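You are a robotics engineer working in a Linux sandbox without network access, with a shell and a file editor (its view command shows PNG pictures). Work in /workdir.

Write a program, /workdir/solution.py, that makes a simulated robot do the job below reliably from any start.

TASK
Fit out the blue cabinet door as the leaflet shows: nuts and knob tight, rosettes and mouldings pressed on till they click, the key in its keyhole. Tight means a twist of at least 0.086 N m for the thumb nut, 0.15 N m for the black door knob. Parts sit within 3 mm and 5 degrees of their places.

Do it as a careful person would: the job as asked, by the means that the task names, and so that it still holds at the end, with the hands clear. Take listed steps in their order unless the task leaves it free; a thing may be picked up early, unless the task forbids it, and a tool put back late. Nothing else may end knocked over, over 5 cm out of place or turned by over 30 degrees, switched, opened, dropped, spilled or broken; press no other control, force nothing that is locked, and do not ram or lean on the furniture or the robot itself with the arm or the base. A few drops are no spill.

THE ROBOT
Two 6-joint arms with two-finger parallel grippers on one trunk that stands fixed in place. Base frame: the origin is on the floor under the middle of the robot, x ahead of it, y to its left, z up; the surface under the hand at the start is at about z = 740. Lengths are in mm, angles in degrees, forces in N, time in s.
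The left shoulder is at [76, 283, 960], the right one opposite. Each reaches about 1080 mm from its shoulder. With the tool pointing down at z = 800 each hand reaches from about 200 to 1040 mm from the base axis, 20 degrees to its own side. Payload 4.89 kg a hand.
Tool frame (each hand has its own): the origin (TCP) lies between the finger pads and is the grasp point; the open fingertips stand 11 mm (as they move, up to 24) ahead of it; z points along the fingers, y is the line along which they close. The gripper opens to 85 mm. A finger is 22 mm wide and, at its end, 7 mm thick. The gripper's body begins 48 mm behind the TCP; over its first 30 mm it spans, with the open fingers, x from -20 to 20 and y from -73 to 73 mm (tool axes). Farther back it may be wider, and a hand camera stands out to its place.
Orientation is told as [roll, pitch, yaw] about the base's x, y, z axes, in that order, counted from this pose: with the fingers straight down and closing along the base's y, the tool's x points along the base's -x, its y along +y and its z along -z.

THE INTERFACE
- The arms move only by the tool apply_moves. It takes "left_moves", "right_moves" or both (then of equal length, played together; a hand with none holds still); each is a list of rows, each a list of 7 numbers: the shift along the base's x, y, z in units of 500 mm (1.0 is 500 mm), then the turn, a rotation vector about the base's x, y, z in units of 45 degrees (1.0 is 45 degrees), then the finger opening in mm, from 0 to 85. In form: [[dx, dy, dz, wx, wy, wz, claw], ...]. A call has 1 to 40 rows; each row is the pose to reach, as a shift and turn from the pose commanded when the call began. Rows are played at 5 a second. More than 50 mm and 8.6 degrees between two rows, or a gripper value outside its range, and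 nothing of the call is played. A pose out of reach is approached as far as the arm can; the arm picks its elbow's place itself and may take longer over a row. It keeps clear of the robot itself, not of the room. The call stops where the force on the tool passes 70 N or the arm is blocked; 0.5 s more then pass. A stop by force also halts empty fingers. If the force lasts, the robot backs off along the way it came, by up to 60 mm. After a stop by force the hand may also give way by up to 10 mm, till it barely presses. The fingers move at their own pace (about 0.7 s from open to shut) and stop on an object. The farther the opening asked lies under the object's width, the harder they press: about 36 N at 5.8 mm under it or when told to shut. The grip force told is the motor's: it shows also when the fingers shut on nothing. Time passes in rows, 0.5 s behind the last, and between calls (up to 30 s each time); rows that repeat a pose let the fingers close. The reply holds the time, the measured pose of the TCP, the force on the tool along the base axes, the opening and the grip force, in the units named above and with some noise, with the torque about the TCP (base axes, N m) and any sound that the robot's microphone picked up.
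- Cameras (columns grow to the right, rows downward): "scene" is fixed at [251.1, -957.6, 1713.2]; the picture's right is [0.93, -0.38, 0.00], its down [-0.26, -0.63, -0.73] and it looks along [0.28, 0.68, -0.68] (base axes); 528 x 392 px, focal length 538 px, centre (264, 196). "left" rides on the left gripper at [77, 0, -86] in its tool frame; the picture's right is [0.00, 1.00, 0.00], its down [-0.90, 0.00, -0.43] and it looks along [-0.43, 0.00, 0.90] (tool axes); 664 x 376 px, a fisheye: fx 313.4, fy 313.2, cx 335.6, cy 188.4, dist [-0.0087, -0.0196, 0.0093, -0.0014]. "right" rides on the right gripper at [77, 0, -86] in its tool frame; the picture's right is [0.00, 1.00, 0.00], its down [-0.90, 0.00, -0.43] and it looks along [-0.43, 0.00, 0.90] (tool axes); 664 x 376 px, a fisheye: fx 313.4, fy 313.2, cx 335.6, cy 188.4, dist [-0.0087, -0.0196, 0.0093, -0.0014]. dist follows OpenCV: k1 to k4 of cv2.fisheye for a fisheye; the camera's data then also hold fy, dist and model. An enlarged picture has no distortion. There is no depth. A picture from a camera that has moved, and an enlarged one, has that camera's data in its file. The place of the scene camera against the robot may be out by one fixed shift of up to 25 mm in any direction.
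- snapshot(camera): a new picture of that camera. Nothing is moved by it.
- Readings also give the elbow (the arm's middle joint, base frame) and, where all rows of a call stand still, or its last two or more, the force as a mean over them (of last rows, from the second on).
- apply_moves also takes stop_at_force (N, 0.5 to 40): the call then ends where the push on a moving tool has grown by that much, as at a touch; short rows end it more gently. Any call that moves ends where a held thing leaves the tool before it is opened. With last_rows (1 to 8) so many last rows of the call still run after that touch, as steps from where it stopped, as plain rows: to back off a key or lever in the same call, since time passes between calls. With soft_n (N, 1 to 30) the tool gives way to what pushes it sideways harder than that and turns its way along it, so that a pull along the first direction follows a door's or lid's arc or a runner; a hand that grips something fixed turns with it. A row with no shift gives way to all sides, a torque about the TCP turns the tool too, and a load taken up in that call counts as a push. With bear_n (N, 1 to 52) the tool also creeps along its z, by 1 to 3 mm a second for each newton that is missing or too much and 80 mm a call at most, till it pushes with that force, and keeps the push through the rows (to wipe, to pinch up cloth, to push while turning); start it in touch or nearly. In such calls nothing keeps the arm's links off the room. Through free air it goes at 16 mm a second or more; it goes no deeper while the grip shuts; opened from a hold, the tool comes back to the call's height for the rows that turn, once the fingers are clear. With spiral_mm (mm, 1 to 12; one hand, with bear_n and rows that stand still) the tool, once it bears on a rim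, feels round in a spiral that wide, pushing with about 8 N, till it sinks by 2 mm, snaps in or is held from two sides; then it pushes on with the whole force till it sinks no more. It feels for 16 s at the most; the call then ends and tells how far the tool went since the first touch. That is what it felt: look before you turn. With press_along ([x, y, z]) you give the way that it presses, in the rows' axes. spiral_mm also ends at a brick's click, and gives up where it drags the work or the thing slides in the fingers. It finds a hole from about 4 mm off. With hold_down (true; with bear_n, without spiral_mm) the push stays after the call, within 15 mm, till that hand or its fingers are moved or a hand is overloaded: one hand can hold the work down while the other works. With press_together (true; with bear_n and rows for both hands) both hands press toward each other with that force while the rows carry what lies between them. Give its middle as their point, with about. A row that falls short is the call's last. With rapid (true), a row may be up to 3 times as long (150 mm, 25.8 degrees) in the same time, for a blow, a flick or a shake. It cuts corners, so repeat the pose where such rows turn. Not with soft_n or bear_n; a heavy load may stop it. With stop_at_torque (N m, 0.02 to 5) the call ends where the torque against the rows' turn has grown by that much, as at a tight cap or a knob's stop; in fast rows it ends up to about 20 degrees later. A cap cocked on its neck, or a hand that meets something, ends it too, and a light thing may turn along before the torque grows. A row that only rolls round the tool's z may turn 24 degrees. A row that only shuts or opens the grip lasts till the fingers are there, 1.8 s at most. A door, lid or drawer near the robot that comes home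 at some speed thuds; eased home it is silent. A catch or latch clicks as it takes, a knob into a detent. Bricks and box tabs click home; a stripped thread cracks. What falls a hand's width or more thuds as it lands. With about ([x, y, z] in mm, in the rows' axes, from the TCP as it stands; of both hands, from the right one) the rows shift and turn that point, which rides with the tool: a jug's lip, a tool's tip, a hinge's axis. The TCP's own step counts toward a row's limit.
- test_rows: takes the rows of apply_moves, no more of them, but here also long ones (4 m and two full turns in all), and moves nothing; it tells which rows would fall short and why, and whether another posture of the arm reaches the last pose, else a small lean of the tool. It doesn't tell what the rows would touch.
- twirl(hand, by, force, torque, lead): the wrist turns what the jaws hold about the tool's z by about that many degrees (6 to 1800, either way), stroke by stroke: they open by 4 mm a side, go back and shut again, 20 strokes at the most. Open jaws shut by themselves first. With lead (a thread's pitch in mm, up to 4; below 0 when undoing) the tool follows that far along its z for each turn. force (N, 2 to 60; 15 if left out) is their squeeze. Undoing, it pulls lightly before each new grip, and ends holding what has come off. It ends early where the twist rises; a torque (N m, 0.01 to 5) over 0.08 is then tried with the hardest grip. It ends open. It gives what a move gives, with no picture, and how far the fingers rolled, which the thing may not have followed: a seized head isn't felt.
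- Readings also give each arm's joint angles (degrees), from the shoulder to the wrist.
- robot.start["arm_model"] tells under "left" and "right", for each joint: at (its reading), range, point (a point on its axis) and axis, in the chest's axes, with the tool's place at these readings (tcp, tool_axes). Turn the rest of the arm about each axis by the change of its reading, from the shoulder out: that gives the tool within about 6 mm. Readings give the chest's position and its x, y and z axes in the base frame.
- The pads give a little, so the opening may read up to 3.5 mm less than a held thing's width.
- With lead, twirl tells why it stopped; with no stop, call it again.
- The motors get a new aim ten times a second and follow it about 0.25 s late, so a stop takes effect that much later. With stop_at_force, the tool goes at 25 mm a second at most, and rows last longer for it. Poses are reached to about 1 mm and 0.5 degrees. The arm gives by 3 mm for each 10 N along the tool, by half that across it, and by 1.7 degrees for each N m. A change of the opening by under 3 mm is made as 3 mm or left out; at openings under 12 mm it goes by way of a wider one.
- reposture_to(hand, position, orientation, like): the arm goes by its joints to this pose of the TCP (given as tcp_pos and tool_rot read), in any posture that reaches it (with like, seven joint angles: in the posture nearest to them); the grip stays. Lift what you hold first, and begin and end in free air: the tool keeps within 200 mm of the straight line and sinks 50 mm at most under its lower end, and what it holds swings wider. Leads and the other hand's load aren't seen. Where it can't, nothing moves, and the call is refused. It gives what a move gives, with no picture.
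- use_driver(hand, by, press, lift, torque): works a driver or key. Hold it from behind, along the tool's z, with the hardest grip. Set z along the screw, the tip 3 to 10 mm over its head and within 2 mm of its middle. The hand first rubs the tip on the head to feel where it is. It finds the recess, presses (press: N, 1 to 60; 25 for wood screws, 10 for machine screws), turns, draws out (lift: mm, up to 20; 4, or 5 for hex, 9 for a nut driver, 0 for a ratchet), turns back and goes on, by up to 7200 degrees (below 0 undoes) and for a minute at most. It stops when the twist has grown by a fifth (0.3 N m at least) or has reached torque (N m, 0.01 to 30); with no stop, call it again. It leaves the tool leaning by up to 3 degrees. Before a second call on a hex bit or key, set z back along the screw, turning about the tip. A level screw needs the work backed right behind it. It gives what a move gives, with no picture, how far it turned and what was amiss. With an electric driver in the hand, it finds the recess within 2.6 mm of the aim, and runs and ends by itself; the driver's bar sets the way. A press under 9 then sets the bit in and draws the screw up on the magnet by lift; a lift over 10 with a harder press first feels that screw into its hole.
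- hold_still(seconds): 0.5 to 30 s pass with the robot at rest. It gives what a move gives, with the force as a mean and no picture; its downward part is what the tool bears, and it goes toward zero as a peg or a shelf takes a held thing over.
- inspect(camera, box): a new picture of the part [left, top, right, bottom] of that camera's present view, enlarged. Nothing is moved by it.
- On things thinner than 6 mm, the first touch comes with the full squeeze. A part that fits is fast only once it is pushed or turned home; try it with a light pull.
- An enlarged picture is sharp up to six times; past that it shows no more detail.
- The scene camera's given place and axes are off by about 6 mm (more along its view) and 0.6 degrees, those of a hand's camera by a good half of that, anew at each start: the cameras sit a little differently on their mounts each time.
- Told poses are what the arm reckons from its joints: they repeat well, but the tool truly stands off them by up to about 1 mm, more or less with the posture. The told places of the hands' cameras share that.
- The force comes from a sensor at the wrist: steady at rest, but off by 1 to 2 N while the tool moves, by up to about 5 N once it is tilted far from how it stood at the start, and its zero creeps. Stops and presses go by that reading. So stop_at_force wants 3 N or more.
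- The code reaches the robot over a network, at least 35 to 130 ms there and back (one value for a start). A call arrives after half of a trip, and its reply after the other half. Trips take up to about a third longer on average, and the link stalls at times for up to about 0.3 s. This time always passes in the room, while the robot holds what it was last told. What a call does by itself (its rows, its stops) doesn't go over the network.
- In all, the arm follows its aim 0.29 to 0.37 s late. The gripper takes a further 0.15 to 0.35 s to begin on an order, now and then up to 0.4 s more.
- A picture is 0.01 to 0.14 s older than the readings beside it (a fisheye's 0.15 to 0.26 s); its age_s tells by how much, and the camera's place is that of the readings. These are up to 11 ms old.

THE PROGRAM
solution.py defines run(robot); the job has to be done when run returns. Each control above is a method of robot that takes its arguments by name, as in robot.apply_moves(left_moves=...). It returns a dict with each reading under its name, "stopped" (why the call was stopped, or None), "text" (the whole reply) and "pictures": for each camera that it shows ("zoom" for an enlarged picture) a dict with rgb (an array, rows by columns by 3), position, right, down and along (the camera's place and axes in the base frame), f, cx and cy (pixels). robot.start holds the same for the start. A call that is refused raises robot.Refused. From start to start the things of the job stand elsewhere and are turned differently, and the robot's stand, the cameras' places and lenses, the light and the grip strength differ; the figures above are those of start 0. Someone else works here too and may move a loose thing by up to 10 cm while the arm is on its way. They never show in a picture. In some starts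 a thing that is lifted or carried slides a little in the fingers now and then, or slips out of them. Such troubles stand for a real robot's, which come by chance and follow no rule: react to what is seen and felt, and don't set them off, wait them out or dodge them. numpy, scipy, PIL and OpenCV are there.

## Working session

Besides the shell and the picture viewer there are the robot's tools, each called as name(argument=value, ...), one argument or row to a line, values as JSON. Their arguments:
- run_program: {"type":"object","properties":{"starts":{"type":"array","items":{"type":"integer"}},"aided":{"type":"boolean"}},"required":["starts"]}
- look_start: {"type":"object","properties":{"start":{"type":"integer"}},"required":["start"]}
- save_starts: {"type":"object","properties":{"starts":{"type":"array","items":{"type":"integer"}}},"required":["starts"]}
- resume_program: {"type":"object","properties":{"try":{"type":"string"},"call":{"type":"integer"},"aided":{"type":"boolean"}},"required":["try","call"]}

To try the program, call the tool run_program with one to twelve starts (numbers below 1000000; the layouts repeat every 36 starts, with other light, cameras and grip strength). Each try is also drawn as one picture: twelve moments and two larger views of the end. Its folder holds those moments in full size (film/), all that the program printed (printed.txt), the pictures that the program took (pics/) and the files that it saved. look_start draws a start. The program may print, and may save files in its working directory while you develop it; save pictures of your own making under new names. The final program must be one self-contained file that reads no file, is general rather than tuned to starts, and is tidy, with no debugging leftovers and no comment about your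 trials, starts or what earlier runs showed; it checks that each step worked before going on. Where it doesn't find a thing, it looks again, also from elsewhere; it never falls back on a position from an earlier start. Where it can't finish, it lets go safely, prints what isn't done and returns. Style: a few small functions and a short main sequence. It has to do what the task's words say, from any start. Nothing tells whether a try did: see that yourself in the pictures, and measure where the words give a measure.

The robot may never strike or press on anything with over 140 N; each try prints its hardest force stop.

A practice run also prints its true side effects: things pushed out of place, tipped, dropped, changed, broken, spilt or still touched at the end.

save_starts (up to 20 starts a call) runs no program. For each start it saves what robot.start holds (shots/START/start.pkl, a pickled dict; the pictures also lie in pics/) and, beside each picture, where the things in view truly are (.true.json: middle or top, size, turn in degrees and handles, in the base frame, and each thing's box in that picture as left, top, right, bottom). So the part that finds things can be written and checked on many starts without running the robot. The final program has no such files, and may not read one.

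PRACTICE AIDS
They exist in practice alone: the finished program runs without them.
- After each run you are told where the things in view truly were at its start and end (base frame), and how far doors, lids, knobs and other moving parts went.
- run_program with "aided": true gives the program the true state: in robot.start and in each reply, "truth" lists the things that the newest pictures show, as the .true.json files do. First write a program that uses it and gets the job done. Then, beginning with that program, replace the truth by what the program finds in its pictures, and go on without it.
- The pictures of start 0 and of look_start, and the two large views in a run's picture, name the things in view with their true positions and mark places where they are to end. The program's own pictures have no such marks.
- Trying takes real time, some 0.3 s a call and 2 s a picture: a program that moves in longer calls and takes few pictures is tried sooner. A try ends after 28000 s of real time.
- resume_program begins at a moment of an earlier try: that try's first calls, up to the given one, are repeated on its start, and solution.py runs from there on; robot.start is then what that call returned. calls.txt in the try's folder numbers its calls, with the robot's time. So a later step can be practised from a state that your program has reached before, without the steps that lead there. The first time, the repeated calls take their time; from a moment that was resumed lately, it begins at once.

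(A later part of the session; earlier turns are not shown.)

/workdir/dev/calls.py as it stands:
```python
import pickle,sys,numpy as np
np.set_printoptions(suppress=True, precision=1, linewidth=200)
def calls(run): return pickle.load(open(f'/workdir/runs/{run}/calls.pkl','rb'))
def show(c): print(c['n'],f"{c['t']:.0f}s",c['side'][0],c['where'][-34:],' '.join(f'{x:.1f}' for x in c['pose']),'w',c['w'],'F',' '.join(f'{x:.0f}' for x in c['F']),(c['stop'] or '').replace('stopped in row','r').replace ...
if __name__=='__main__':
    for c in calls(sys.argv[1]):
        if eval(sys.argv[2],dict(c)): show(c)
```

```bash
cd /workdir; python dev/calls.py 018_start7 "470<n<548 and ('drag' in where or 'aim' in where)" | cut -c1-170
```

```text
478 1516s r fit/advance/make_reachable/aim/go 826.1 -482.2 867.7 0.0 34.8 113.4 w 0.0 F 1 -1 -0  
479 1517s r ce/make_reachable/aim/picture/stay 826.1 -481.5 867.3 -0.1 35.0 113.3 w 0.0 F 0 -1 -1  
481 1519s r t/advance/make_reachable/drag/stay 826.1 -481.5 867.4 -0.1 35.0 113.3 w 0.0 F 0 -1 0  
482 1520s r fit/advance/make_reachable/drag 825.9 -481.4 823.9 -0.1 35.0 113.3 w 0.0 F -0 -2 0  
483 1522s r /advance/make_reachable/drag/lower 826.1 -481.6 799.1 -0.1 35.0 113.3 w 0.0 F 0 -2 0  
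484 1523s r /advance/make_reachable/drag/lower 825.9 -481.4 789.6 -0.1 35.0 113.3 w 0.0 F -0 -2 0  
485 1526s r /advance/make_reachable/drag/lower 825.9 -481.2 778.7 -0.1 35.0 113.3 w 0.0 F 0 -2 1 r 12 (right hand): TOUCH 
486 1529s r fit/advance/make_reachable/drag 851.4 -467.7 778.2 0.0 35.2 113.2 w 0.0 F -2 -4 7  
487 1531s r ce/make_reachable/drag/let_go/stay 851.5 -467.6 778.2 -0.1 35.2 113.2 w 0.0 F -2 -4 7  
488 1532s r advance/make_reachable/drag/let_go 851.7 -466.9 794.9 -0.1 34.9 113.3 w 0.0 F 0 -1 -1  
489 1533s r advance/make_reachable/drag/let_go 851.8 -466.7 858.1 -0.1 34.9 113.3 w 0.0 F -0 -2 -1  
490 1537s r nce/make_reachable/drag/look_at/go 838.9 -468.5 940.5 0.1 0.1 0.1 w 85.1 F 1 -0 0  
491 1538s r eachable/drag/look_at/picture/stay 839.0 -468.5 940.4 0.1 0.1 0.2 w 85.1 F 1 -0 -0  
493 1540s r fit/advance/make_reachable/aim/go 838.5 -468.6 990.2 0.0 -0.1 0.2 w 0.0 F 1 -0 0  
494 1544s r fit/advance/make_reachable/aim/go 849.4 -480.8 917.6 0.3 20.1 98.3 w 0.0 F 1 -1 0  
495 1545s r fit/advance/make_reachable/aim/go 849.0 -481.4 867.5 0.3 20.2 98.2 w 0.0 F 1 -1 -0  
496 1546s r ce/make_reachable/aim/picture/stay 849.2 -481.4 867.3 0.3 20.2 98.2 w 0.0 F 1 -1 -0  
498 1548s r t/advance/make_reachable/drag/stay 849.2 -481.4 867.3 0.3 20.2 98.2 w 0.0 F 0 -0 -0  
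499 1549s r fit/advance/make_reachable/drag 849.2 -481.1 824.2 -0.2 20.0 98.0 w 0.0 F 1 -0 0  
500 1550s r /advance/make_reachable/drag/lower 848.3 -480.6 799.1 -0.2 20.0 98.0 w 0.0 F 0 -1 0  
501 1552s r /advance/make_reachable/drag/lower 849.0 -480.9 790.1 -0.2 20.0 98.0 w 0.0 F 1 -1 0  
502 1555s r /advance/make_reachable/drag/lower 848.7 -481.4 779.0 -0.2 20.0 98.0 w 0.0 F 0 -0 1 r 12 (right hand): TOUCH 
503 1557s r fit/advance/make_reachable/drag 861.2 -474.2 778.7 -0.1 20.1 98.1 w 0.0 F -3 -2 6  
504 1558s r ce/make_reachable/drag/let_go/stay 861.2 -474.2 778.7 -0.1 20.1 98.1 w 0.0 F -2 -2 6  
505 1560s r advance/make_reachable/drag/let_go 862.1 -474.1 796.3 -0.1 20.0 97.6 w 0.0 F 0 -1 -1  
506 1560s r advance/make_reachable/drag/let_go 862.5 -474.1 857.7 -0.2 20.0 97.6 w 0.0 F 1 -1 -0  
507 1562s r nce/make_reachable/drag/look_at/go 862.0 -473.8 907.6 -0.3 20.1 97.6 w 85.1 F 1 -1 -1  
508 1566s r nce/make_reachable/drag/look_at/go 846.0 -469.3 990.4 0.1 -0.4 -0.1 w 85.1 F 1 0 -0  
509 1567s r nce/make_reachable/drag/look_at/go 846.4 -468.5 939.7 -0.1 0.3 0.0 w 85.1 F 1 0 -0  
510 1568s r eachable/drag/look_at/picture/stay 846.3 -468.8 940.2 -0.1 0.3 0.0 w 85.1 F 1 0 -0  
512 1570s r fit/advance/make_reachable/aim/go 846.5 -468.9 990.3 -0.1 0.0 0.0 w 0.0 F 1 0 -1  
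513 1574s r fit/advance/make_reachable/aim/go 853.4 -482.1 917.5 0.2 19.8 98.3 w 0.0 F 0 -1 -0  
514 1575s r fit/advance/make_reachable/aim/go 854.2 -482.1 867.0 0.0 19.9 98.5 w 0.0 F 0 -1 -0  
515 1576s r ce/make_reachable/aim/picture/stay 854.2 -482.2 866.7 -0.1 20.0 98.6 w 0.0 F 0 -1 -0  
517 1578s r t/advance/make_reachable/drag/stay 854.2 -482.2 866.6 -0.1 20.0 98.6 w 0.0 F 0 -1 -1  
518 1578s r fit/advance/make_reachable/drag 854.0 -482.1 824.4 -0.1 20.0 97.6 w 0.0 F 1 -1 -0  
519 1580s r /advance/make_reachable/drag/lower 854.4 -482.1 799.3 -0.1 20.0 97.6 w 0.0 F 1 -0 -0  
520 1582s r /advance/make_reachable/drag/lower 854.3 -482.1 790.3 0.0 20.0 98.1 w 0.0 F 0 -1 -0  
521 1585s r /advance/make_reachable/drag/lower 854.4 -481.9 779.2 0.0 20.0 98.1 w 0.0 F 0 -1 1 r 12 (right hand): TOUCH 
522 1587s r fit/advance/make_reachable/drag 861.7 -469.9 778.9 0.0 20.1 98.1 w 0.0 F -1 -4 4  
523 1588s r ce/make_reachable/drag/let_go/stay 861.7 -469.9 778.9 -0.1 20.1 98.1 w 0.0 F -1 -3 5  
524 1589s r advance/make_reachable/drag/let_go 861.5 -469.1 796.1 0.0 19.9 98.1 w 0.0 F 0 -0 -0  
525 1590s r advance/make_reachable/drag/let_go 861.3 -468.9 857.1 -0.1 19.9 98.1 w 0.0 F 1 -0 -1  
526 1594s r nce/make_reachable/drag/look_at/go 843.4 -462.9 940.3 0.4 0.3 -0.3 w 85.1 F 1 1 0  
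527 1595s r eachable/drag/look_at/picture/stay 843.5 -462.7 940.4 0.4 0.3 -0.2 w 85.1 F 1 1 -0  
529 1600s r fit/advance/make_reachable/aim/go 888.5 -445.5 856.1 0.1 15.1 -141.6 w 85.1 F 0 0 1  
530 1601s r ce/make_reachable/aim/picture/stay 888.4 -445.6 856.1 0.1 15.1 -141.5 w 85.1 F 1 -0 1  
546 1629s r fit/advance/aim/go 330.0 -400.3 1060.2 0.2 -0.1 0.0 w 24.4 F 1 0 0  
547 1632s l fit/advance/aim/go 419.8 -40.4 853.1 0.3 0.2 -0.3 w 85.1 F 0 0 2  
```

run_program(
  starts=[0,4,7,11,12,14,15,17,18,19],
  aided=true,
)

```text
start 0: the program ran to its end; ended at 1605 s after 539 calls; force stops 0; side effects: none; picture: runs/019_start0/film.png
truly, at the start (base frame, mm): brass hinge middle [608.0, 315.0, 746.0], turned 56.0 degrees; brass hinge middle [446.0, 130.0, 746.0], turned -147.0 degrees; knob backplate middle [968.0, 230.0, 744.0], turned 52.0 degrees; stencilled panel middle [474.0, -287.0, 749.0], turned 170.0 degrees; cabinet key middle [701.0, 352.0, 777.0], turned -96.0 degrees; thumb nut middle [772.0, 191.0, 750.0], turned 151.0 degrees; thumb nut middle [756.0, 302.0, 750.0], turned -44.0 degrees; thumb nut middle [523.0, 284.0, 750.0], turned -169.0 degrees; thumb nut middle [364.0, 219.0, 750.0], turned -56.0 degrees; black door knob middle [763.0, 97.0, 756.0], turned 164.0 degrees; carved rosette middle [597.0, 5.0, 748.0], turned -68.0 degrees; carved rosette middle [651.0, 481.0, 748.0], turned -147.0 degrees; carved rosette middle [581.0, 167.0, 748.0], turned -111.0 degrees; carved rosette middle [830.0, 204.0, 748.0], turned 30.0 degrees; long moulding middle [780.0, -287.0, 746.0], turned -83.0 degrees; long moulding middle [772.0, -76.0, 746.0], turned -108.0 degrees
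truly, at the end (base frame, mm): brass hinge middle [724.0, -125.0, 778.0], turned -90.0 degrees; brass hinge middle [724.0, 45.0, 778.0], turned -90.0 degrees; knob backplate middle [524.0, -40.0, 776.0], turned 97.0 degrees; stencilled panel middle [621.0, -41.0, 776.0], turned 90.0 degrees; cabinet key middle [701.0, 352.0, 777.0], turned -96.0 degrees; thumb nut middle [717.0, -103.0, 785.0], turned 130.0 degrees; thumb nut middle [717.0, -147.0, 785.0], turned 124.0 degrees; thumb nut middle [717.0, 23.0, 785.0], turned 172.0 degrees; thumb nut middle [717.0, 67.0, 785.0], turned -72.0 degrees; black door knob middle [524.0, -40.0, 797.0], turned 132.0 degrees; carved rosette middle [684.0, 62.0, 780.0], turned -68.0 degrees; carved rosette middle [556.0, -142.0, 780.0], turned -150.0 degrees; carved rosette middle [684.0, -142.0, 780.0], turned -104.0 degrees; carved rosette middle [556.0, 62.0, 780.0], turned 44.0 degrees; long moulding middle [684.0, -40.0, 779.0], turned 90.0 degrees; long moulding middle [746.0, -40.0, 772.0], turned -86.0 degrees
[527 1572s] the left arm was stopped in row 4 (left hand): the held thing left the tool; the commanded pose is now the measured one
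[537 1590s] Not done: no long moulding can be reached
[539 1605s] fitted 16

start 4: the program ran to its end; ended at 1383 s after 487 calls; force stops 0; side effects: none; picture: runs/019_start4/film.png
truly, at the start (base frame, mm): brass hinge middle [634.0, 299.0, 746.0], turned -17.0 degrees; brass hinge middle [730.0, 474.0, 746.0], turned 0.0 degrees; knob backplate middle [771.0, 155.0, 744.0], turned -6.0 degrees; stencilled panel middle [479.0, -316.0, 749.0], turned 99.0 degrees; cabinet key middle [804.0, 353.0, 777.0], turned -95.0 degrees; thumb nut middle [654.0, -51.0, 750.0], turned -155.0 degrees; thumb nut middle [633.0, 484.0, 750.0], turned 137.0 degrees; thumb nut middle [622.0, 141.0, 750.0], turned -38.0 degrees; thumb nut middle [750.0, 379.0, 750.0], turned 4.0 degrees; black door knob middle [1023.0, 304.0, 756.0], turned -34.0 degrees; carved rosette middle [506.0, 118.0, 748.0], turned 33.0 degrees; carved rosette middle [605.0, 201.0, 748.0], turned 22.0 degrees; carved rosette middle [1008.0, 216.0, 748.0], turned 82.0 degrees; carved rosette middle [836.0, 150.0, 748.0], turned -68.0 degrees; long moulding middle [639.0, -388.0, 746.0], turned -100.0 degrees; long moulding middle [719.0, -382.0, 746.0], turned -89.0 degrees
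truly, at the end (base frame, mm): brass hinge middle [774.0, 45.0, 778.0], turned -90.0 degrees; brass hinge middle [774.0, -125.0, 778.0], turned -91.0 degrees; knob backplate middle [574.0, -40.0, 776.0], turned -50.0 degrees; stencilled panel middle [479.0, -316.0, 749.0], turned 99.0 degrees; cabinet key middle [804.0, 353.0, 777.0], turned -95.0 degrees; thumb nut middle [767.0, 67.0, 785.0], turned -163.0 degrees; thumb nut middle [767.0, -147.0, 785.0], turned 79.0 degrees; thumb nut middle [767.0, -103.0, 785.0], turned -11.0 degrees; thumb nut middle [767.0, 23.0, 785.0], turned -11.0 degrees; black door knob middle [1023.0, 304.0, 756.0], turned -34.0 degrees; carved rosette middle [506.0, 118.0, 748.0], turned 33.0 degrees; carved rosette middle [605.0, 201.0, 748.0], turned 22.0 degrees; carved rosette middle [1008.0, 216.0, 748.0], turned 82.0 degrees; carved rosette middle [836.0, 150.0, 748.0], turned -68.0 degrees; long moulding middle [639.0, -388.0, 746.0], turned -100.0 degrees; long moulding middle [719.0, -382.0, 746.0], turned -89.0 degrees
[484 1378s] Not done: no knob was found
[487 1383s] fitted 7

start 7: the program ran to its end; ended at 1688 s after 592 calls; force stops 0; side effects: none; picture: runs/019_start7/film.png
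truly, at the start (base frame, mm): brass hinge middle [645.0, 207.0, 746.0], turned -85.0 degrees; brass hinge middle [641.0, 502.0, 746.0], turned 33.0 degrees; knob backplate middle [433.0, 55.0, 744.0], turned 49.0 degrees; stencilled panel middle [619.0, -351.0, 749.0], turned -91.0 degrees; cabinet key middle [717.0, 290.0, 777.0], turned -80.0 degrees; thumb nut middle [449.0, 382.0, 750.0], turned -61.0 degrees; thumb nut middle [437.0, -111.0, 750.0], turned -171.0 degrees; thumb nut middle [589.0, 187.0, 750.0], turned -48.0 degrees; thumb nut middle [727.0, 198.0, 750.0], turned 36.0 degrees; black door knob middle [465.0, 264.0, 756.0], turned 146.0 degrees; carved rosette middle [781.0, 168.0, 748.0], turned -82.0 degrees; carved rosette middle [508.0, 139.0, 748.0], turned 79.0 degrees; carved rosette middle [683.0, 393.0, 748.0], turned 29.0 degrees; carved rosette middle [586.0, 396.0, 748.0], turned -178.0 degrees; long moulding middle [397.0, -263.0, 746.0], turned 69.0 degrees; long moulding middle [783.0, -393.0, 746.0], turned 180.0 degrees
truly, at the end (base frame, mm): brass hinge middle [724.0, 45.0, 778.0], turned -90.0 degrees; brass hinge middle [724.0, -125.0, 778.0], turned -90.0 degrees; knob backplate middle [524.0, -40.0, 776.0], turned 51.0 degrees; stencilled panel middle [619.0, -351.0, 749.0], turned -91.0 degrees; cabinet key middle [717.0, 290.0, 777.0], turned -80.0 degrees; thumb nut middle [717.0, -103.0, 785.0], turned -69.0 degrees; thumb nut middle [717.0, 23.0, 785.0], turned 166.0 degrees; thumb nut middle [717.0, 67.0, 785.0], turned -57.0 degrees; thumb nut middle [717.0, -147.0, 785.0], turned 22.0 degrees; black door knob middle [524.0, -40.0, 797.0], turned -52.0 degrees; carved rosette middle [781.0, 168.0, 748.0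], turned -82.0 degrees; carved rosette middle [508.0, 139.0, 748.0], turned 79.0 degrees; carved rosette middle [683.0, 393.0, 748.0], turned 29.0 degrees; carved rosette middle [586.0, 396.0, 748.0], turned -178.0 degrees; long moulding middle [397.0, -263.0, 746.0], turned 69.0 degrees; long moulding middle [783.0, -393.0, 746.0], turned 180.0 degrees
[341 1138s] the backplate is not in the fingers as it should be
[589 1683s] Not done: no short moulding was found
[592 1688s] fitted 8

start 11: the program ran to its end; ended at 1875 s after 637 calls; force stops 0; side effects: none; picture: runs/019_start11/film.png
truly, at the start (base frame, mm): brass hinge middle [922.0, 309.0, 746.0], turned 24.0 degrees; brass hinge middle [653.0, 337.0, 746.0], turned 100.0 degrees; knob backplate middle [682.0, -89.0, 744.0], turned -84.0 degrees; stencilled panel middle [546.0, -336.0, 749.0], turned 126.0 degrees; cabinet key middle [697.0, 224.0, 777.0], turned -68.0 degrees; thumb nut middle [667.0, -5.0, 750.0], turned -134.0 degrees; thumb nut middle [504.0, -69.0, 750.0], turned 151.0 degrees; thumb nut middle [765.0, 177.0, 750.0], turned 178.0 degrees; thumb nut middle [806.0, 225.0, 750.0], turned -89.0 degrees; black door knob middle [443.0, 75.0, 756.0], turned 46.0 degrees; carved rosette middle [626.0, 190.0, 748.0], turned -146.0 degrees; carved rosette middle [481.0, 166.0, 748.0], turned -36.0 degrees; carved rosette middle [818.0, 72.0, 748.0], turned 162.0 degrees; carved rosette middle [764.0, 450.0, 748.0], turned -64.0 degrees; long moulding middle [694.0, -373.0, 746.0], turned -99.0 degrees; long moulding middle [768.0, -323.0, 746.0], turned -104.0 degrees
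truly, at the end (base frame, mm): brass hinge middle [774.0, 45.0, 778.0], turned -91.0 degrees; brass hinge middle [774.0, -125.0, 778.0], turned -90.0 degrees; knob backplate middle [574.0, -40.0, 776.0], turned -40.0 degrees; stencilled panel middle [669.0, -41.0, 776.0], turned 90.0 degrees; cabinet key middle [574.0, -100.0, 785.0], turned -90.0 degrees; thumb nut middle [767.0, -103.0, 785.0], turned -144.0 degrees; thumb nut middle [767.0, -147.0, 785.0], turned 127.0 degrees; thumb nut middle [767.0, 23.0, 785.0], turned 166.0 degrees; thumb nut middle [767.0, 67.0, 785.0], turned -89.0 degrees; black door knob middle [574.0, -40.0, 797.0], turned 27.0 degrees; carved rosette middle [734.0, 62.0, 780.0], turned -149.0 degrees; carved rosette middle [734.0, -142.0, 780.0], turned -32.0 degrees; carved rosette middle [606.0, 62.0, 780.0], turned 105.0 degrees; carved rosette middle [606.0, -142.0, 780.0], turned 74.0 degrees; long moulding middle [606.0, -40.0, 779.0], turned -90.0 degrees; long moulding middle [735.0, -106.0, 790.0], turned -91.0 degrees
[634 1869s] Not done: a long moulding did not click
[637 1875s] fitted 18

start 12: the program ran to its end; ended at 1846 s after 724 calls; force stops 0; side effects: none; picture: runs/019_start12/film.png
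truly, at the start (base frame, mm): brass hinge middle [453.0, 293.0, 746.0], turned 6.0 degrees; brass hinge middle [884.0, 379.0, 746.0], turned -79.0 degrees; knob backplate middle [480.0, 446.0, 744.0], turned 137.0 degrees; stencilled panel middle [512.0, -307.0, 749.0], turned 91.0 degrees; cabinet key middle [667.0, 416.0, 777.0], turned -74.0 degrees; thumb nut middle [405.0, 98.0, 750.0], turned 34.0 degrees; thumb nut middle [643.0, -15.0, 750.0], turned -69.0 degrees; thumb nut middle [594.0, 275.0, 750.0], turned -56.0 degrees; thumb nut middle [433.0, 229.0, 750.0], turned -104.0 degrees; black door knob middle [705.0, 213.0, 756.0], turned 68.0 degrees; carved rosette middle [697.0, 308.0, 748.0], turned -110.0 degrees; carved rosette middle [582.0, 323.0, 748.0], turned 122.0 degrees; carved rosette middle [645.0, 525.0, 748.0], turned -4.0 degrees; carved rosette middle [463.0, 104.0, 748.0], turned 170.0 degrees; long moulding middle [436.0, -66.0, 746.0], turned -83.0 degrees; long moulding middle [923.0, -260.0, 746.0], turned 101.0 degrees
truly, at the end (base frame, mm): brass hinge middle [723.0, 96.0, 778.0], turned -90.0 degrees; brass hinge middle [724.0, -75.0, 778.0], turned -90.0 degrees; knob backplate middle [524.0, 10.0, 776.0], turned 136.0 degrees; stencilled panel middle [620.0, 10.0, 776.0], turned 90.0 degrees; cabinet key middle [667.0, 416.0, 777.0], turned -74.0 degrees; thumb nut middle [717.0, 117.0, 785.0], turned 23.0 degrees; thumb nut middle [717.0, 73.0, 785.0], turned -80.0 degrees; thumb nut middle [717.0, -53.0, 785.0], turned -68.0 degrees; thumb nut middle [717.0, -97.0, 785.0], turned -118.0 degrees; black door knob middle [524.0, 10.0, 797.0], turned 51.0 degrees; carved rosette middle [684.0, -92.0, 780.0], turned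 -110.0 degrees; carved rosette middle [556.0, 112.0, 780.0], turned 76.0 degrees; carved rosette middle [556.0, -92.0, 780.0], turned 47.0 degrees; carved rosette middle [684.0, 112.0, 780.0], turned 168.0 degrees; long moulding middle [684.0, 10.0, 779.0], turned -90.0 degrees; long moulding middle [556.0, 10.0, 779.0], turned 90.0 degrees
[392 1351s] the rosette is not in the fingers as it should be
[721 1841s] Not done: the key could not be fitted
[724 1846s] fitted 17

start 14: the program ran to its end; ended at 1135 s after 554 calls; force stops 0; side effects: none; picture: runs/019_start14/film.png
truly, at the start (base frame, mm): brass hinge middle [602.0, -8.0, 746.0], turned 1.0 degrees; brass hinge middle [940.0, 353.0, 746.0], turned 12.0 degrees; knob backplate middle [541.0, 224.0, 744.0], turned 23.0 degrees; stencilled panel middle [392.0, -83.0, 749.0], turned -71.0 degrees; cabinet key middle [718.0, 400.0, 777.0], turned -99.0 degrees; thumb nut middle [704.0, 304.0, 750.0], turned 130.0 degrees; thumb nut middle [800.0, 412.0, 750.0], turned 172.0 degrees; thumb nut middle [676.0, 458.0, 750.0], turned -160.0 degrees; thumb nut middle [439.0, 380.0, 750.0], turned 22.0 degrees; black door knob middle [785.0, 227.0, 756.0], turned -3.0 degrees; carved rosette middle [675.0, 220.0, 748.0], turned 94.0 degrees; carved rosette middle [774.0, 61.0, 748.0], turned -135.0 degrees; carved rosette middle [538.0, 282.0, 748.0], turned 108.0 degrees; carved rosette middle [748.0, 174.0, 748.0], turned -129.0 degrees; long moulding middle [755.0, -250.0, 746.0], turned -89.0 degrees; long moulding middle [696.0, -331.0, 746.0], turned -90.0 degrees
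truly, at the end (base frame, mm): brass hinge middle [761.0, 85.0, 746.0], turned -91.0 degrees; brass hinge middle [724.0, 95.0, 778.0], turned -90.0 degrees; knob backplate middle [469.0, 186.0, 744.0], turned 23.0 degrees; stencilled panel middle [392.0, -83.0, 749.0], turned -71.0 degrees; cabinet key middle [718.0, 400.0, 777.0], turned -99.0 degrees; thumb nut middle [470.0, -14.0, 750.0], turned 125.0 degrees; thumb nut middle [800.0, 412.0, 750.0], turned 172.0 degrees; thumb nut middle [676.0, 458.0, 750.0], turned -160.0 degrees; thumb nut middle [439.0, 380.0, 750.0], turned 22.0 degrees; black door knob middle [420.0, 135.0, 756.0], turned -3.0 degrees; carved rosette middle [345.0, 60.0, 748.0], turned 95.0 degrees; carved rosette middle [445.0, 60.0, 748.0], turned -134.0 degrees; carved rosette middle [370.0, 160.0, 748.0], turned 108.0 degrees; carved rosette middle [395.0, 85.0, 748.0], turned -174.0 degrees; long moulding middle [755.0, -250.0, 746.0], turned -89.0 degrees; long moulding middle [696.0, -331.0, 746.0], turned -90.0 degrees
[100 152s] the left arm was stopped in row 3 (left hand): the held thing left the tool; the commanded pose is now the measured one
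[114 173s] the hinge is not in the fingers as it should be
[552 1132s] Not done: the hinge could not be fitted
[554 1135s] fitted 1

start 15: the program ran to its end; ended at 1975 s after 892 calls; force stops 0; side effects: none; picture: runs/019_start15/film.png
truly, at the start (base frame, mm): brass hinge middle [753.0, 201.0, 746.0], turned -54.0 degrees; brass hinge middle [641.0, 154.0, 746.0], turned 90.0 degrees; knob backplate middle [655.0, 250.0, 744.0], turned 84.0 degrees; stencilled panel middle [485.0, -291.0, 749.0], turned 143.0 degrees; cabinet key middle [907.0, 328.0, 777.0], turned -114.0 degrees; thumb nut middle [488.0, 313.0, 750.0], turned 28.0 degrees; thumb nut middle [733.0, -26.0, 750.0], turned -114.0 degrees; thumb nut middle [999.0, 409.0, 750.0], turned -125.0 degrees; thumb nut middle [583.0, 348.0, 750.0], turned -167.0 degrees; black door knob middle [512.0, 108.0, 756.0], turned 147.0 degrees; carved rosette middle [965.0, 140.0, 748.0], turned -100.0 degrees; carved rosette middle [977.0, 238.0, 748.0], turned 48.0 degrees; carved rosette middle [676.0, 340.0, 748.0], turned 98.0 degrees; carved rosette middle [840.0, 435.0, 748.0], turned -86.0 degrees; long moulding middle [771.0, -352.0, 746.0], turned -84.0 degrees; long moulding middle [835.0, -338.0, 746.0], turned -96.0 degrees
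truly, at the end (base frame, mm): brass hinge middle [824.0, 45.0, 778.0], turned -90.0 degrees; brass hinge middle [824.0, -125.0, 778.0], turned -91.0 degrees; knob backplate middle [623.0, -40.0, 776.0], turned 84.0 degrees; stencilled panel middle [720.0, -40.0, 776.0], turned 90.0 degrees; cabinet key middle [624.0, -99.0, 785.0], turned -89.0 degrees; thumb nut middle [817.0, 23.0, 785.0], turned 13.0 degrees; thumb nut middle [809.0, -75.0, 781.0], turned -137.0 degrees; thumb nut middle [817.0, -147.0, 785.0], turned 169.0 degrees; thumb nut middle [817.0, 67.0, 785.0], turned 175.0 degrees; black door knob middle [568.0, -43.0, 755.0], turned 106.0 degrees; carved rosette middle [656.0, -142.0, 780.0], turned -60.0 degrees; carved rosette middle [656.0, 62.0, 780.0], turned 8.0 degrees; carved rosette middle [784.0, 62.0, 780.0], turned 105.0 degrees; carved rosette middle [784.0, -142.0, 780.0], turned -131.0 degrees; long moulding middle [784.0, -40.0, 779.0], turned 90.0 degrees; long moulding middle [649.0, -39.0, 783.0], turned 86.0 degrees
[196 611s] the right arm was stopped in row 4 (right hand): the held thing left the tool; the commanded pose is now the measured one
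[211 630s] the right arm was stopped in row 4 (right hand): the held thing left the tool; the commanded pose is now the measured one
[341 1074s] the left arm was stopped in row 4 (left hand): the held thing left the tool; the commanded pose is now the measured one
[631 1554s] the right arm was stopped in row 4 (right hand): the force on the tool changed by as much as was asked; the commanded pose now lie
[661 1598s] the right arm was stopped in row 4 (right hand): the force on the tool changed by as much as was asked; the commanded pose now lie
[663 1602s] the right arm was stopped in row 7 (right hand): the held thing left the tool; the commanded pose is now the measured one
[685 1636s] the right arm was stopped in row 4 (right hand): the force on the tool changed by as much as was asked; the commanded pose now lie
[719 1698s] the long moulding does not go on
[889 1970s] Not done: a thumb nut did not come tight
[889 1970s] Not done: a knob did not come tight
[889 1970s] Not done: a long moulding did not click
[892 1975s] fitted 18

start 17: the program ran to its end; ended at 1712 s after 610 calls; force stops 0; side effects: none; picture: runs/019_start17/film.png
truly, at the start (base frame, mm): brass hinge middle [458.0, -103.0, 746.0], turned -116.0 degrees; brass hinge middle [886.0, 413.0, 746.0], turned -175.0 degrees; knob backplate middle [758.0, -96.0, 744.0], turned 152.0 degrees; stencilled panel middle [403.0, -302.0, 749.0], turned 133.0 degrees; cabinet key middle [791.0, 289.0, 777.0], turned -95.0 degrees; thumb nut middle [787.0, 113.0, 750.0], turned 159.0 degrees; thumb nut middle [665.0, 220.0, 750.0], turned -176.0 degrees; thumb nut middle [570.0, 194.0, 750.0], turned 121.0 degrees; thumb nut middle [771.0, 193.0, 750.0], turned 3.0 degrees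; black door knob middle [666.0, 504.0, 756.0], turned 85.0 degrees; carved rosette middle [479.0, 29.0, 748.0], turned 138.0 degrees; carved rosette middle [759.0, 25.0, 748.0], turned -169.0 degrees; carved rosette middle [688.0, 174.0, 748.0], turned -95.0 degrees; carved rosette middle [730.0, 424.0, 748.0], turned 120.0 degrees; long moulding middle [624.0, -327.0, 746.0], turned -80.0 degrees; long moulding middle [715.0, -319.0, 746.0], turned 87.0 degrees
truly, at the end (base frame, mm): brass hinge middle [724.0, 44.0, 778.0], turned -90.0 degrees; brass hinge middle [723.0, -126.0, 778.0], turned -90.0 degrees; knob backplate middle [524.0, -40.0, 776.0], turned 144.0 degrees; stencilled panel middle [620.0, -40.0, 776.0], turned 90.0 degrees; cabinet key middle [524.0, -99.0, 785.0], turned -90.0 degrees; thumb nut middle [717.0, 23.0, 785.0], turned 147.0 degrees; thumb nut middle [717.0, -103.0, 785.0], turned 173.0 degrees; thumb nut middle [717.0, 67.0, 785.0], turned -11.0 degrees; thumb nut middle [717.0, -147.0, 785.0], turned -9.0 degrees; black door knob middle [524.0, -40.0, 797.0], turned 156.0 degrees; carved rosette middle [684.0, -142.0, 780.0], turned 140.0 degrees; carved rosette middle [556.0, 62.0, 780.0], turned 149.0 degrees; carved rosette middle [684.0, 62.0, 780.0], turned -98.0 degrees; carved rosette middle [556.0, -142.0, 780.0], turned 119.0 degrees; long moulding middle [684.0, -40.0, 779.0], turned -90.0 degrees; long moulding middle [556.0, -40.0, 779.0], turned -90.0 degrees
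[92 142s] the backplate is not in the fingers as it should be
[610 1712s] fitted 18

start 18: the program ran to its end; ended at 857 s after 594 calls; force stops 0; side effects: none; picture: runs/019_start18/film.png
truly, at the start (base frame, mm): brass hinge middle [889.0, 231.0, 746.0], turned -101.0 degrees; brass hinge middle [803.0, 474.0, 746.0], turned -155.0 degrees; knob backplate middle [606.0, 295.0, 744.0], turned 12.0 degrees; stencilled panel middle [446.0, -317.0, 749.0], turned -126.0 degrees; cabinet key middle [642.0, 231.0, 777.0], turned -85.0 degrees; thumb nut middle [603.0, 463.0, 750.0], turned -123.0 degrees; thumb nut middle [531.0, 360.0, 750.0], turned 115.0 degrees; thumb nut middle [540.0, 289.0, 750.0], turned -16.0 degrees; thumb nut middle [846.0, 370.0, 750.0], turned -114.0 degrees; black door knob middle [743.0, 390.0, 756.0], turned 178.0 degrees; carved rosette middle [530.0, 138.0, 748.0], turned -47.0 degrees; carved rosette middle [780.0, 165.0, 748.0], turned -2.0 degrees; carved rosette middle [809.0, 282.0, 748.0], turned -127.0 degrees; carved rosette middle [957.0, 241.0, 748.0], turned -91.0 degrees; long moulding middle [665.0, -375.0, 746.0], turned -66.0 degrees; long moulding middle [755.0, -388.0, 746.0], turned -104.0 degrees
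truly, at the end (base frame, mm): brass hinge middle [774.0, 46.0, 778.0], turned -90.0 degrees; brass hinge middle [500.0, 45.0, 742.0], turned 179.0 degrees; knob backplate middle [606.0, 295.0, 744.0], turned 12.0 degrees; stencilled panel middle [446.0, -317.0, 749.0], turned -126.0 degrees; cabinet key middle [642.0, 231.0, 777.0], turned -85.0 degrees; thumb nut middle [603.0, 463.0, 750.0], turned -123.0 degrees; thumb nut middle [531.0, 360.0, 750.0], turned 115.0 degrees; thumb nut middle [540.0, 289.0, 750.0], turned -16.0 degrees; thumb nut middle [846.0, 370.0, 750.0], turned -114.0 degrees; black door knob middle [743.0, 390.0, 756.0], turned 178.0 degrees; carved rosette middle [530.0, 138.0, 748.0], turned -47.0 degrees; carved rosette middle [780.0, 165.0, 748.0], turned -2.0 degrees; carved rosette middle [809.0, 282.0, 748.0], turned -127.0 degrees; carved rosette middle [957.0, 241.0, 748.0], turned -91.0 degrees; long moulding middle [665.0, -375.0, 746.0], turned -66.0 degrees; long moulding middle [755.0, -388.0, 746.0], turned -104.0 degrees
d pose now lie
[256 373s] the right arm was stopped in row 6 (right hand): the force on the tool changed by as much as was asked; the commanded pose now lie
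[277 402s] the right arm was stopped in row 6 (right hand): the force on the tool changed by as much as was asked; the commanded pose now lie
[298 432s] the right arm was stopped in row 6 (right hand): the force on the tool changed by as much as was asked; the commanded pose now lie
[319 461s] the right arm was stopped in row 6 (right hand): the force on the tool changed by as much as was asked; the commanded pose now lie
[340 490s] the right arm was stopped in row 6 (right hand): the force on the tool changed by as much as was asked; the commanded pose now lie
[361 520s] the right arm was stopped in row 6 (right hand): the force on the tool changed by as much as was asked; the commanded pose now lie
[382 548s] the right arm was stopped in row 6 (right hand): the force on the tool changed by as much as was asked; the commanded pose now lie
[403 578s] the right arm was stopped in row 6 (right hand): the force on the tool changed by as much as was asked; the commanded pose now lie
[424 608s] the right arm was stopped in row 6 (right hand): the force on the tool changed by as much as was asked; the commanded pose now lie
[445 637s] the right arm was stopped in row 6 (right hand): the force on the tool changed by as much as was asked; the commanded pose now lie
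[466 669s] the right arm was stopped in row 6 (right hand): the force on the tool changed by as much as was asked; the commanded pose now lie
[487 698s] the right arm was stopped in row 6 (right hand): the force on the tool changed by as much as was asked; the commanded pose now lie
[508 729s] the right arm was stopped in row 6 (right hand): the force on the tool changed by as much as was asked; the commanded pose now lie
[529 758s] the right arm was stopped in row 6 (right hand): the force on the tool changed by as much as was asked; the commanded pose now lie
[550 789s] the right arm was stopped in row 6 (right hand): the force on the tool changed by as much as was asked; the commanded pose now lie
[571 821s] the right arm was stopped in row 6 (right hand): the force on the tool changed by as much as was asked; the commanded pose now lie
[592 853s] the right arm was stopped in row 6 (right hand): the force on the tool changed by as much as was asked; the commanded pose now lie
[592 853s] Not done: the hinge could not be fitted
[594 857s] fitted 1

start 19: the program ran to its end; ended at 1806 s after 632 calls; force stops 0; side effects: none; picture: runs/019_start19/film.png
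truly, at the start (base frame, mm): brass hinge middle [536.0, -14.0, 746.0], turned -125.0 degrees; brass hinge middle [523.0, 170.0, 746.0], turned -162.0 degrees; knob backplate middle [852.0, -86.0, 744.0], turned 66.0 degrees; stencilled panel middle [630.0, -385.0, 749.0], turned -76.0 degrees; cabinet key middle [816.0, 276.0, 777.0], turned -123.0 degrees; thumb nut middle [612.0, 148.0, 750.0], turned -45.0 degrees; thumb nut middle [673.0, 283.0, 750.0], turned -144.0 degrees; thumb nut middle [896.0, 308.0, 750.0], turned -175.0 degrees; thumb nut middle [618.0, 474.0, 750.0], turned 150.0 degrees; black door knob middle [496.0, 354.0, 756.0], turned 102.0 degrees; carved rosette middle [700.0, 190.0, 748.0], turned 172.0 degrees; carved rosette middle [833.0, 190.0, 748.0], turned -43.0 degrees; carved rosette middle [562.0, 273.0, 748.0], turned 88.0 degrees; carved rosette middle [859.0, 68.0, 748.0], turned -22.0 degrees; long moulding middle [771.0, -318.0, 746.0], turned -90.0 degrees; long moulding middle [811.0, -330.0, 746.0], turned -93.0 degrees
truly, at the end (base frame, mm): brass hinge middle [824.0, -125.0, 778.0], turned -90.0 degrees; brass hinge middle [824.0, 45.0, 778.0], turned -90.0 degrees; knob backplate middle [623.0, -39.0, 776.0], turned 71.0 degrees; stencilled panel middle [720.0, -39.0, 776.0], turned -90.0 degrees; cabinet key middle [624.0, -99.0, 785.0], turned -90.0 degrees; thumb nut middle [817.0, -103.0, 785.0], turned -55.0 degrees; thumb nut middle [817.0, 23.0, 785.0], turned -160.0 degrees; thumb nut middle [817.0, 67.0, 785.0], turned 170.0 degrees; thumb nut middle [817.0, -147.0, 785.0], turned 173.0 degrees; black door knob middle [624.0, -40.0, 797.0], turned 80.0 degrees; carved rosette middle [656.0, -142.0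, 780.0], turned -148.0 degrees; carved rosette middle [656.0, 62.0, 780.0], turned -86.0 degrees; carved rosette middle [784.0, 62.0, 780.0], turned 88.0 degrees; carved rosette middle [784.0, -142.0, 780.0], turned -22.0 degrees; long moulding middle [784.0, -40.0, 779.0], turned 90.0 degrees; long moulding middle [656.0, -40.0, 779.0], turned 90.0 degrees
[632 1806s] fitted 18
```

```bash
cd /workdir; head -c 700 runs/019_start18/printed.txt; echo; python dev/calls.py 019_start18 "100<n<150 and 'picture' not in where" | cut -c1-150;  python dev/calls.py 019_start11 "583<n<615 and 'picture' not in where" | cut -c1-150
```

```text
[116 176s] the left arm was stopped in row 14 (left hand): the held thing left the tool; the commanded pose is now the measured one
[130 196s] the right arm was stopped in row 6 (right hand): the force on the tool changed by as much as was asked; the commanded pose now lie
[151 226s] the right arm was stopped in row 6 (right hand): the force on the tool changed by as much as was asked; the commanded pose now lie
[172 256s] the right arm was stopped in row 6 (right hand): the force on the tool changed by as much as was asked; the commanded pose now lie
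[193 285s] the right arm was stopped in row 6 (right hand): the force on the tool changed by as much as was asked; the commanded pose now lie

101 151s l vance/install/install/set_on/lower 792.5 46.5 800.3 0.0 -0.3 -90.3 w 12.0 F -1 -1 1 r 15 (left hand): TOUCH 
102 153s l nstall/install/release/let_go/stay 792.5 46.5 800.4 0.0 -0.3 -90.3 w 18.0 F -0 -1 0  
103 154s l nce/install/install/release/let_go 792.3 46.9 820.0 0.0 -0.3 -90.3 w 18.0 F 0 -0 0  
104 155s l nce/install/install/release/let_go 791.6 46.7 858.4 0.1 -0.3 -90.3 w 18.0 F 0 0 0  
107 161s l fit/advance/make_reachable/aim/go 802.3 455.3 858.0 -0.5 -39.8 24.9 w 85.2 F 1 -0 -1  
110 164s l chable/set_aside/take/descend/stay 802.3 455.0 857.7 -0.3 -39.8 24.8 w 18.0 F 2 -1 -1  
111 165s l e_reachable/set_aside/take/descend 801.9 454.9 819.6 -0.3 -39.8 24.8 w 18.0 F 1 -1 -1  
112 167s l e_reachable/set_aside/take/descend 801.7 455.1 785.6 0.3 -40.0 24.4 w 18.0 F 1 -1 -1  
113 169s l e_reachable/set_aside/take/descend 801.6 455.0 769.7 0.3 -40.0 24.4 w 18.0 F 1 -0 -1  
114 171s l make_reachable/set_aside/take/stay 801.5 455.0 769.7 0.4 -40.0 24.9 w 12.0 F 1 0 -1  
115 172s l ance/make_reachable/set_aside/take 801.8 455.0 857.7 0.3 -40.0 24.9 w 12.0 F 2 -0 -3  
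116 176s l chable/set_aside/put_down/carry/go 461.5 -57.5 857.9 -0.1 -40.1 0.5 w 0.0 F 1 -1 -0 r 14 (left hand): the held thing left the tool ['heard:
117 178s l fit/recover/let_go/stay 461.4 -57.5 857.8 -0.3 -40.0 0.5 w 6.0 F 1 -1 0  
118 179s l fit/recover/let_go 461.4 -57.3 877.5 -0.3 -40.0 0.5 w 6.0 F 1 -1 -1  
119 180s l fit/recover/let_go 461.5 -57.4 888.0 -0.3 -40.0 0.5 w 6.0 F 0 -0 -1  
120 182s l fit/recover/look_at/go 330.0 294.6 1060.1 -0.1 -0.1 -0.2 w 6.0 F 0 0 1  
121 185s r fit/recover/look_at/go 441.3 -56.6 960.0 -0.2 0.3 -0.3 w 85.2 F -0 -0 -0  
124 188s r fit/advance/aim/go 502.1 62.4 856.0 -0.2 0.1 -0.8 w 85.2 F -0 0 0  
127 192s r /install/install/take/descend/stay 502.0 62.0 856.0 0.0 0.0 -0.8 w 18.4 F -0 0 0  
128 193s r vance/install/install/take/descend 501.7 61.1 818.1 -0.1 0.1 -0.9 w 18.4 F -0 -0 0  
129 195s r vance/install/install/take/descend 501.6 60.9 784.3 -0.1 0.2 -0.9 w 18.4 F -0 0 0  
130 196s r vance/install/install/take/descend 501.5 61.0 773.6 -0.1 0.2 -0.9 w 18.4 F -0 0 1 r 6 (right hand): TOUCH 
131 198s r fit/recover/let_go/stay 501.5 61.0 773.6 -0.1 0.2 -0.9 w 18.4 F -0 0 1  
132 199s r fit/recover/let_go 501.2 60.6 793.6 -0.1 0.2 -0.9 w 18.4 F 0 -0 -0  
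133 200s r fit/recover/let_go 501.1 60.9 858.2 -0.1 0.1 -0.9 w 18.4 F -0 0 0  
134 203s r fit/recover/look_at/go 330.0 -399.5 1059.9 0.4 -0.1 0.2 w 18.4 F -0 0 0  
135 205s l fit/recover/look_at/go 480.8 60.7 959.6 0.3 0.1 -0.1 w 85.2 F -0 -0 1  
138 208s l fit/recover/let_go/stay 480.9 61.0 959.6 0.0 0.0 -0.1 w 85.2 F -0 0 1  
139 209s l fit/recover/let_go 480.7 61.0 980.3 0.0 -0.1 -0.1 w 85.2 F 0 -0 0  
140 210s l fit/recover/let_go 480.3 61.0 989.8 0.1 0.0 -0.1 w 85.2 F -0 -0 0  
141 211s l fit/recover/look_at/go 460.1 60.7 959.7 0.1 0.1 -0.1 w 85.2 F 0 -0 0  
144 214s l fit/advance/aim/go 330.1 294.4 1060.2 -0.1 0.0 -0.1 w 85.2 F 0 -0 0  
145 218s r fit/advance/aim/go 500.7 61.5 856.4 -0.4 0.0 -0.5 w 84.8 F -0 -0 0  
148 221s r /install/install/take/descend/stay 500.9 61.4 856.2 -0.1 -0.1 -0.5 w 18.0 F -0 -0 0  
149 222s r vance/install/install/take/descend 502.1 61.6 818.1 -0.2 0.0 -1.0 w 18.0 F -0 0 0  
584 1770s r vance/install/install/take/descend 703.5 -319.3 815.6 0.0 -0.1 80.7 w 24.5 F -1 1 2  
585 1772s r vance/install/install/take/descend 703.5 -319.3 782.4 -0.1 -0.1 80.7 w 24.5 F -1 1 2  
586 1774s r vance/install/install/take/descend 702.6 -319.3 766.4 -0.1 -0.1 80.7 w 24.5 F -1 1 2  
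587 1776s r /advance/install/install/take/stay 702.7 -319.2 766.4 0.0 0.4 80.7 w 18.0 F -1 0 2  
588 1778s r fit/advance/install/install/take 702.6 -319.2 854.1 0.0 0.3 80.7 w 18.0 F -1 1 2  
589 1780s r t/advance/install/install/carry/go 605.5 14.1 854.0 -0.1 0.0 89.9 w 18.0 F 0 1 1  
590 1781s r fit/advance/install/install/carry 606.4 13.9 826.9 -0.1 -0.1 89.9 w 18.0 F -1 2 2  
593 1784s r vance/install/install/set_on/lower 606.5 14.8 818.3 0.0 0.0 90.4 w 18.0 F -0 1 2  
594 1785s r vance/install/install/set_on/lower 606.3 14.7 809.0 0.0 0.0 89.9 w 18.0 F -0 1 2  
595 1788s r vance/install/install/set_on/lower 606.3 14.5 801.5 0.0 0.0 89.9 w 18.0 F -2 0 2 r 9 (right hand): TOUCH 
596 1805s r dvance/install/install/set_on/stay 605.9 14.0 798.2 -0.8 -0.2 87.9 w 18.4 F 5 4 7  ['the right tool went since the first touch: [-0.5, -0.
597 1807s r nstall/install/release/let_go/stay 605.9 14.0 798.3 -0.7 -0.3 87.8 w 24.5 F 0 1 1  
598 1809s r nce/install/install/release/let_go 603.2 12.5 814.7 -0.3 -0.4 86.3 w 24.5 F -0 0 2  
599 1810s r nce/install/install/release/let_go 603.1 12.1 858.4 -0.3 -0.4 86.3 w 24.5 F -1 1 2  
600 1813s r ll/install/<genexpr>/press_home/go 605.7 -39.7 864.6 0.1 0.1 -0.1 w 0.0 F -0 2 2  
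601 1816s r install/<genexpr>/press_home/lower 605.9 -39.6 825.4 0.1 0.1 0.0 w 0.0 F -0 2 2  
602 1817s r install/<genexpr>/press_home/lower 605.8 -39.5 815.8 0.1 0.1 0.0 w 0.0 F -0 0 3  
603 1820s r install/<genexpr>/press_home/lower 606.6 -39.8 810.1 0.1 0.1 0.0 w 0.0 F -1 1 4 r 8 (right hand): TOUCH 
604 1822s r /install/<genexpr>/press_home/stay 606.6 -39.7 808.6 0.2 -0.1 0.1 w 0.0 F -8 -1 33  ['heard: snap']
605 1824s r l/<genexpr>/press_home/let_go/stay 606.6 -39.7 808.6 0.2 -0.1 0.1 w 0.0 F -8 -1 33  
606 1825s r nstall/<genexpr>/press_home/let_go 606.5 -40.0 814.0 0.1 0.1 0.0 w 0.0 F -1 1 2  
607 1826s r nstall/<genexpr>/press_home/let_go 606.3 -40.1 858.5 0.1 0.1 0.0 w 0.0 F 0 1 2  
610 1831s r fit/advance/orient_key/look_at/go 329.8 -399.8 1059.8 0.1 0.0 0.0 w 0.0 F -0 1 2  
611 1834s l fit/advance/orient_key/look_at/go 613.9 187.8 879.8 0.5 0.0 22.3 w 85.2 F -0 -0 -2  
614 1839s l fit/advance/aim/go 698.8 221.6 898.9 -0.2 4.9 -67.7 w 85.2 F -0 -0 -1  
```

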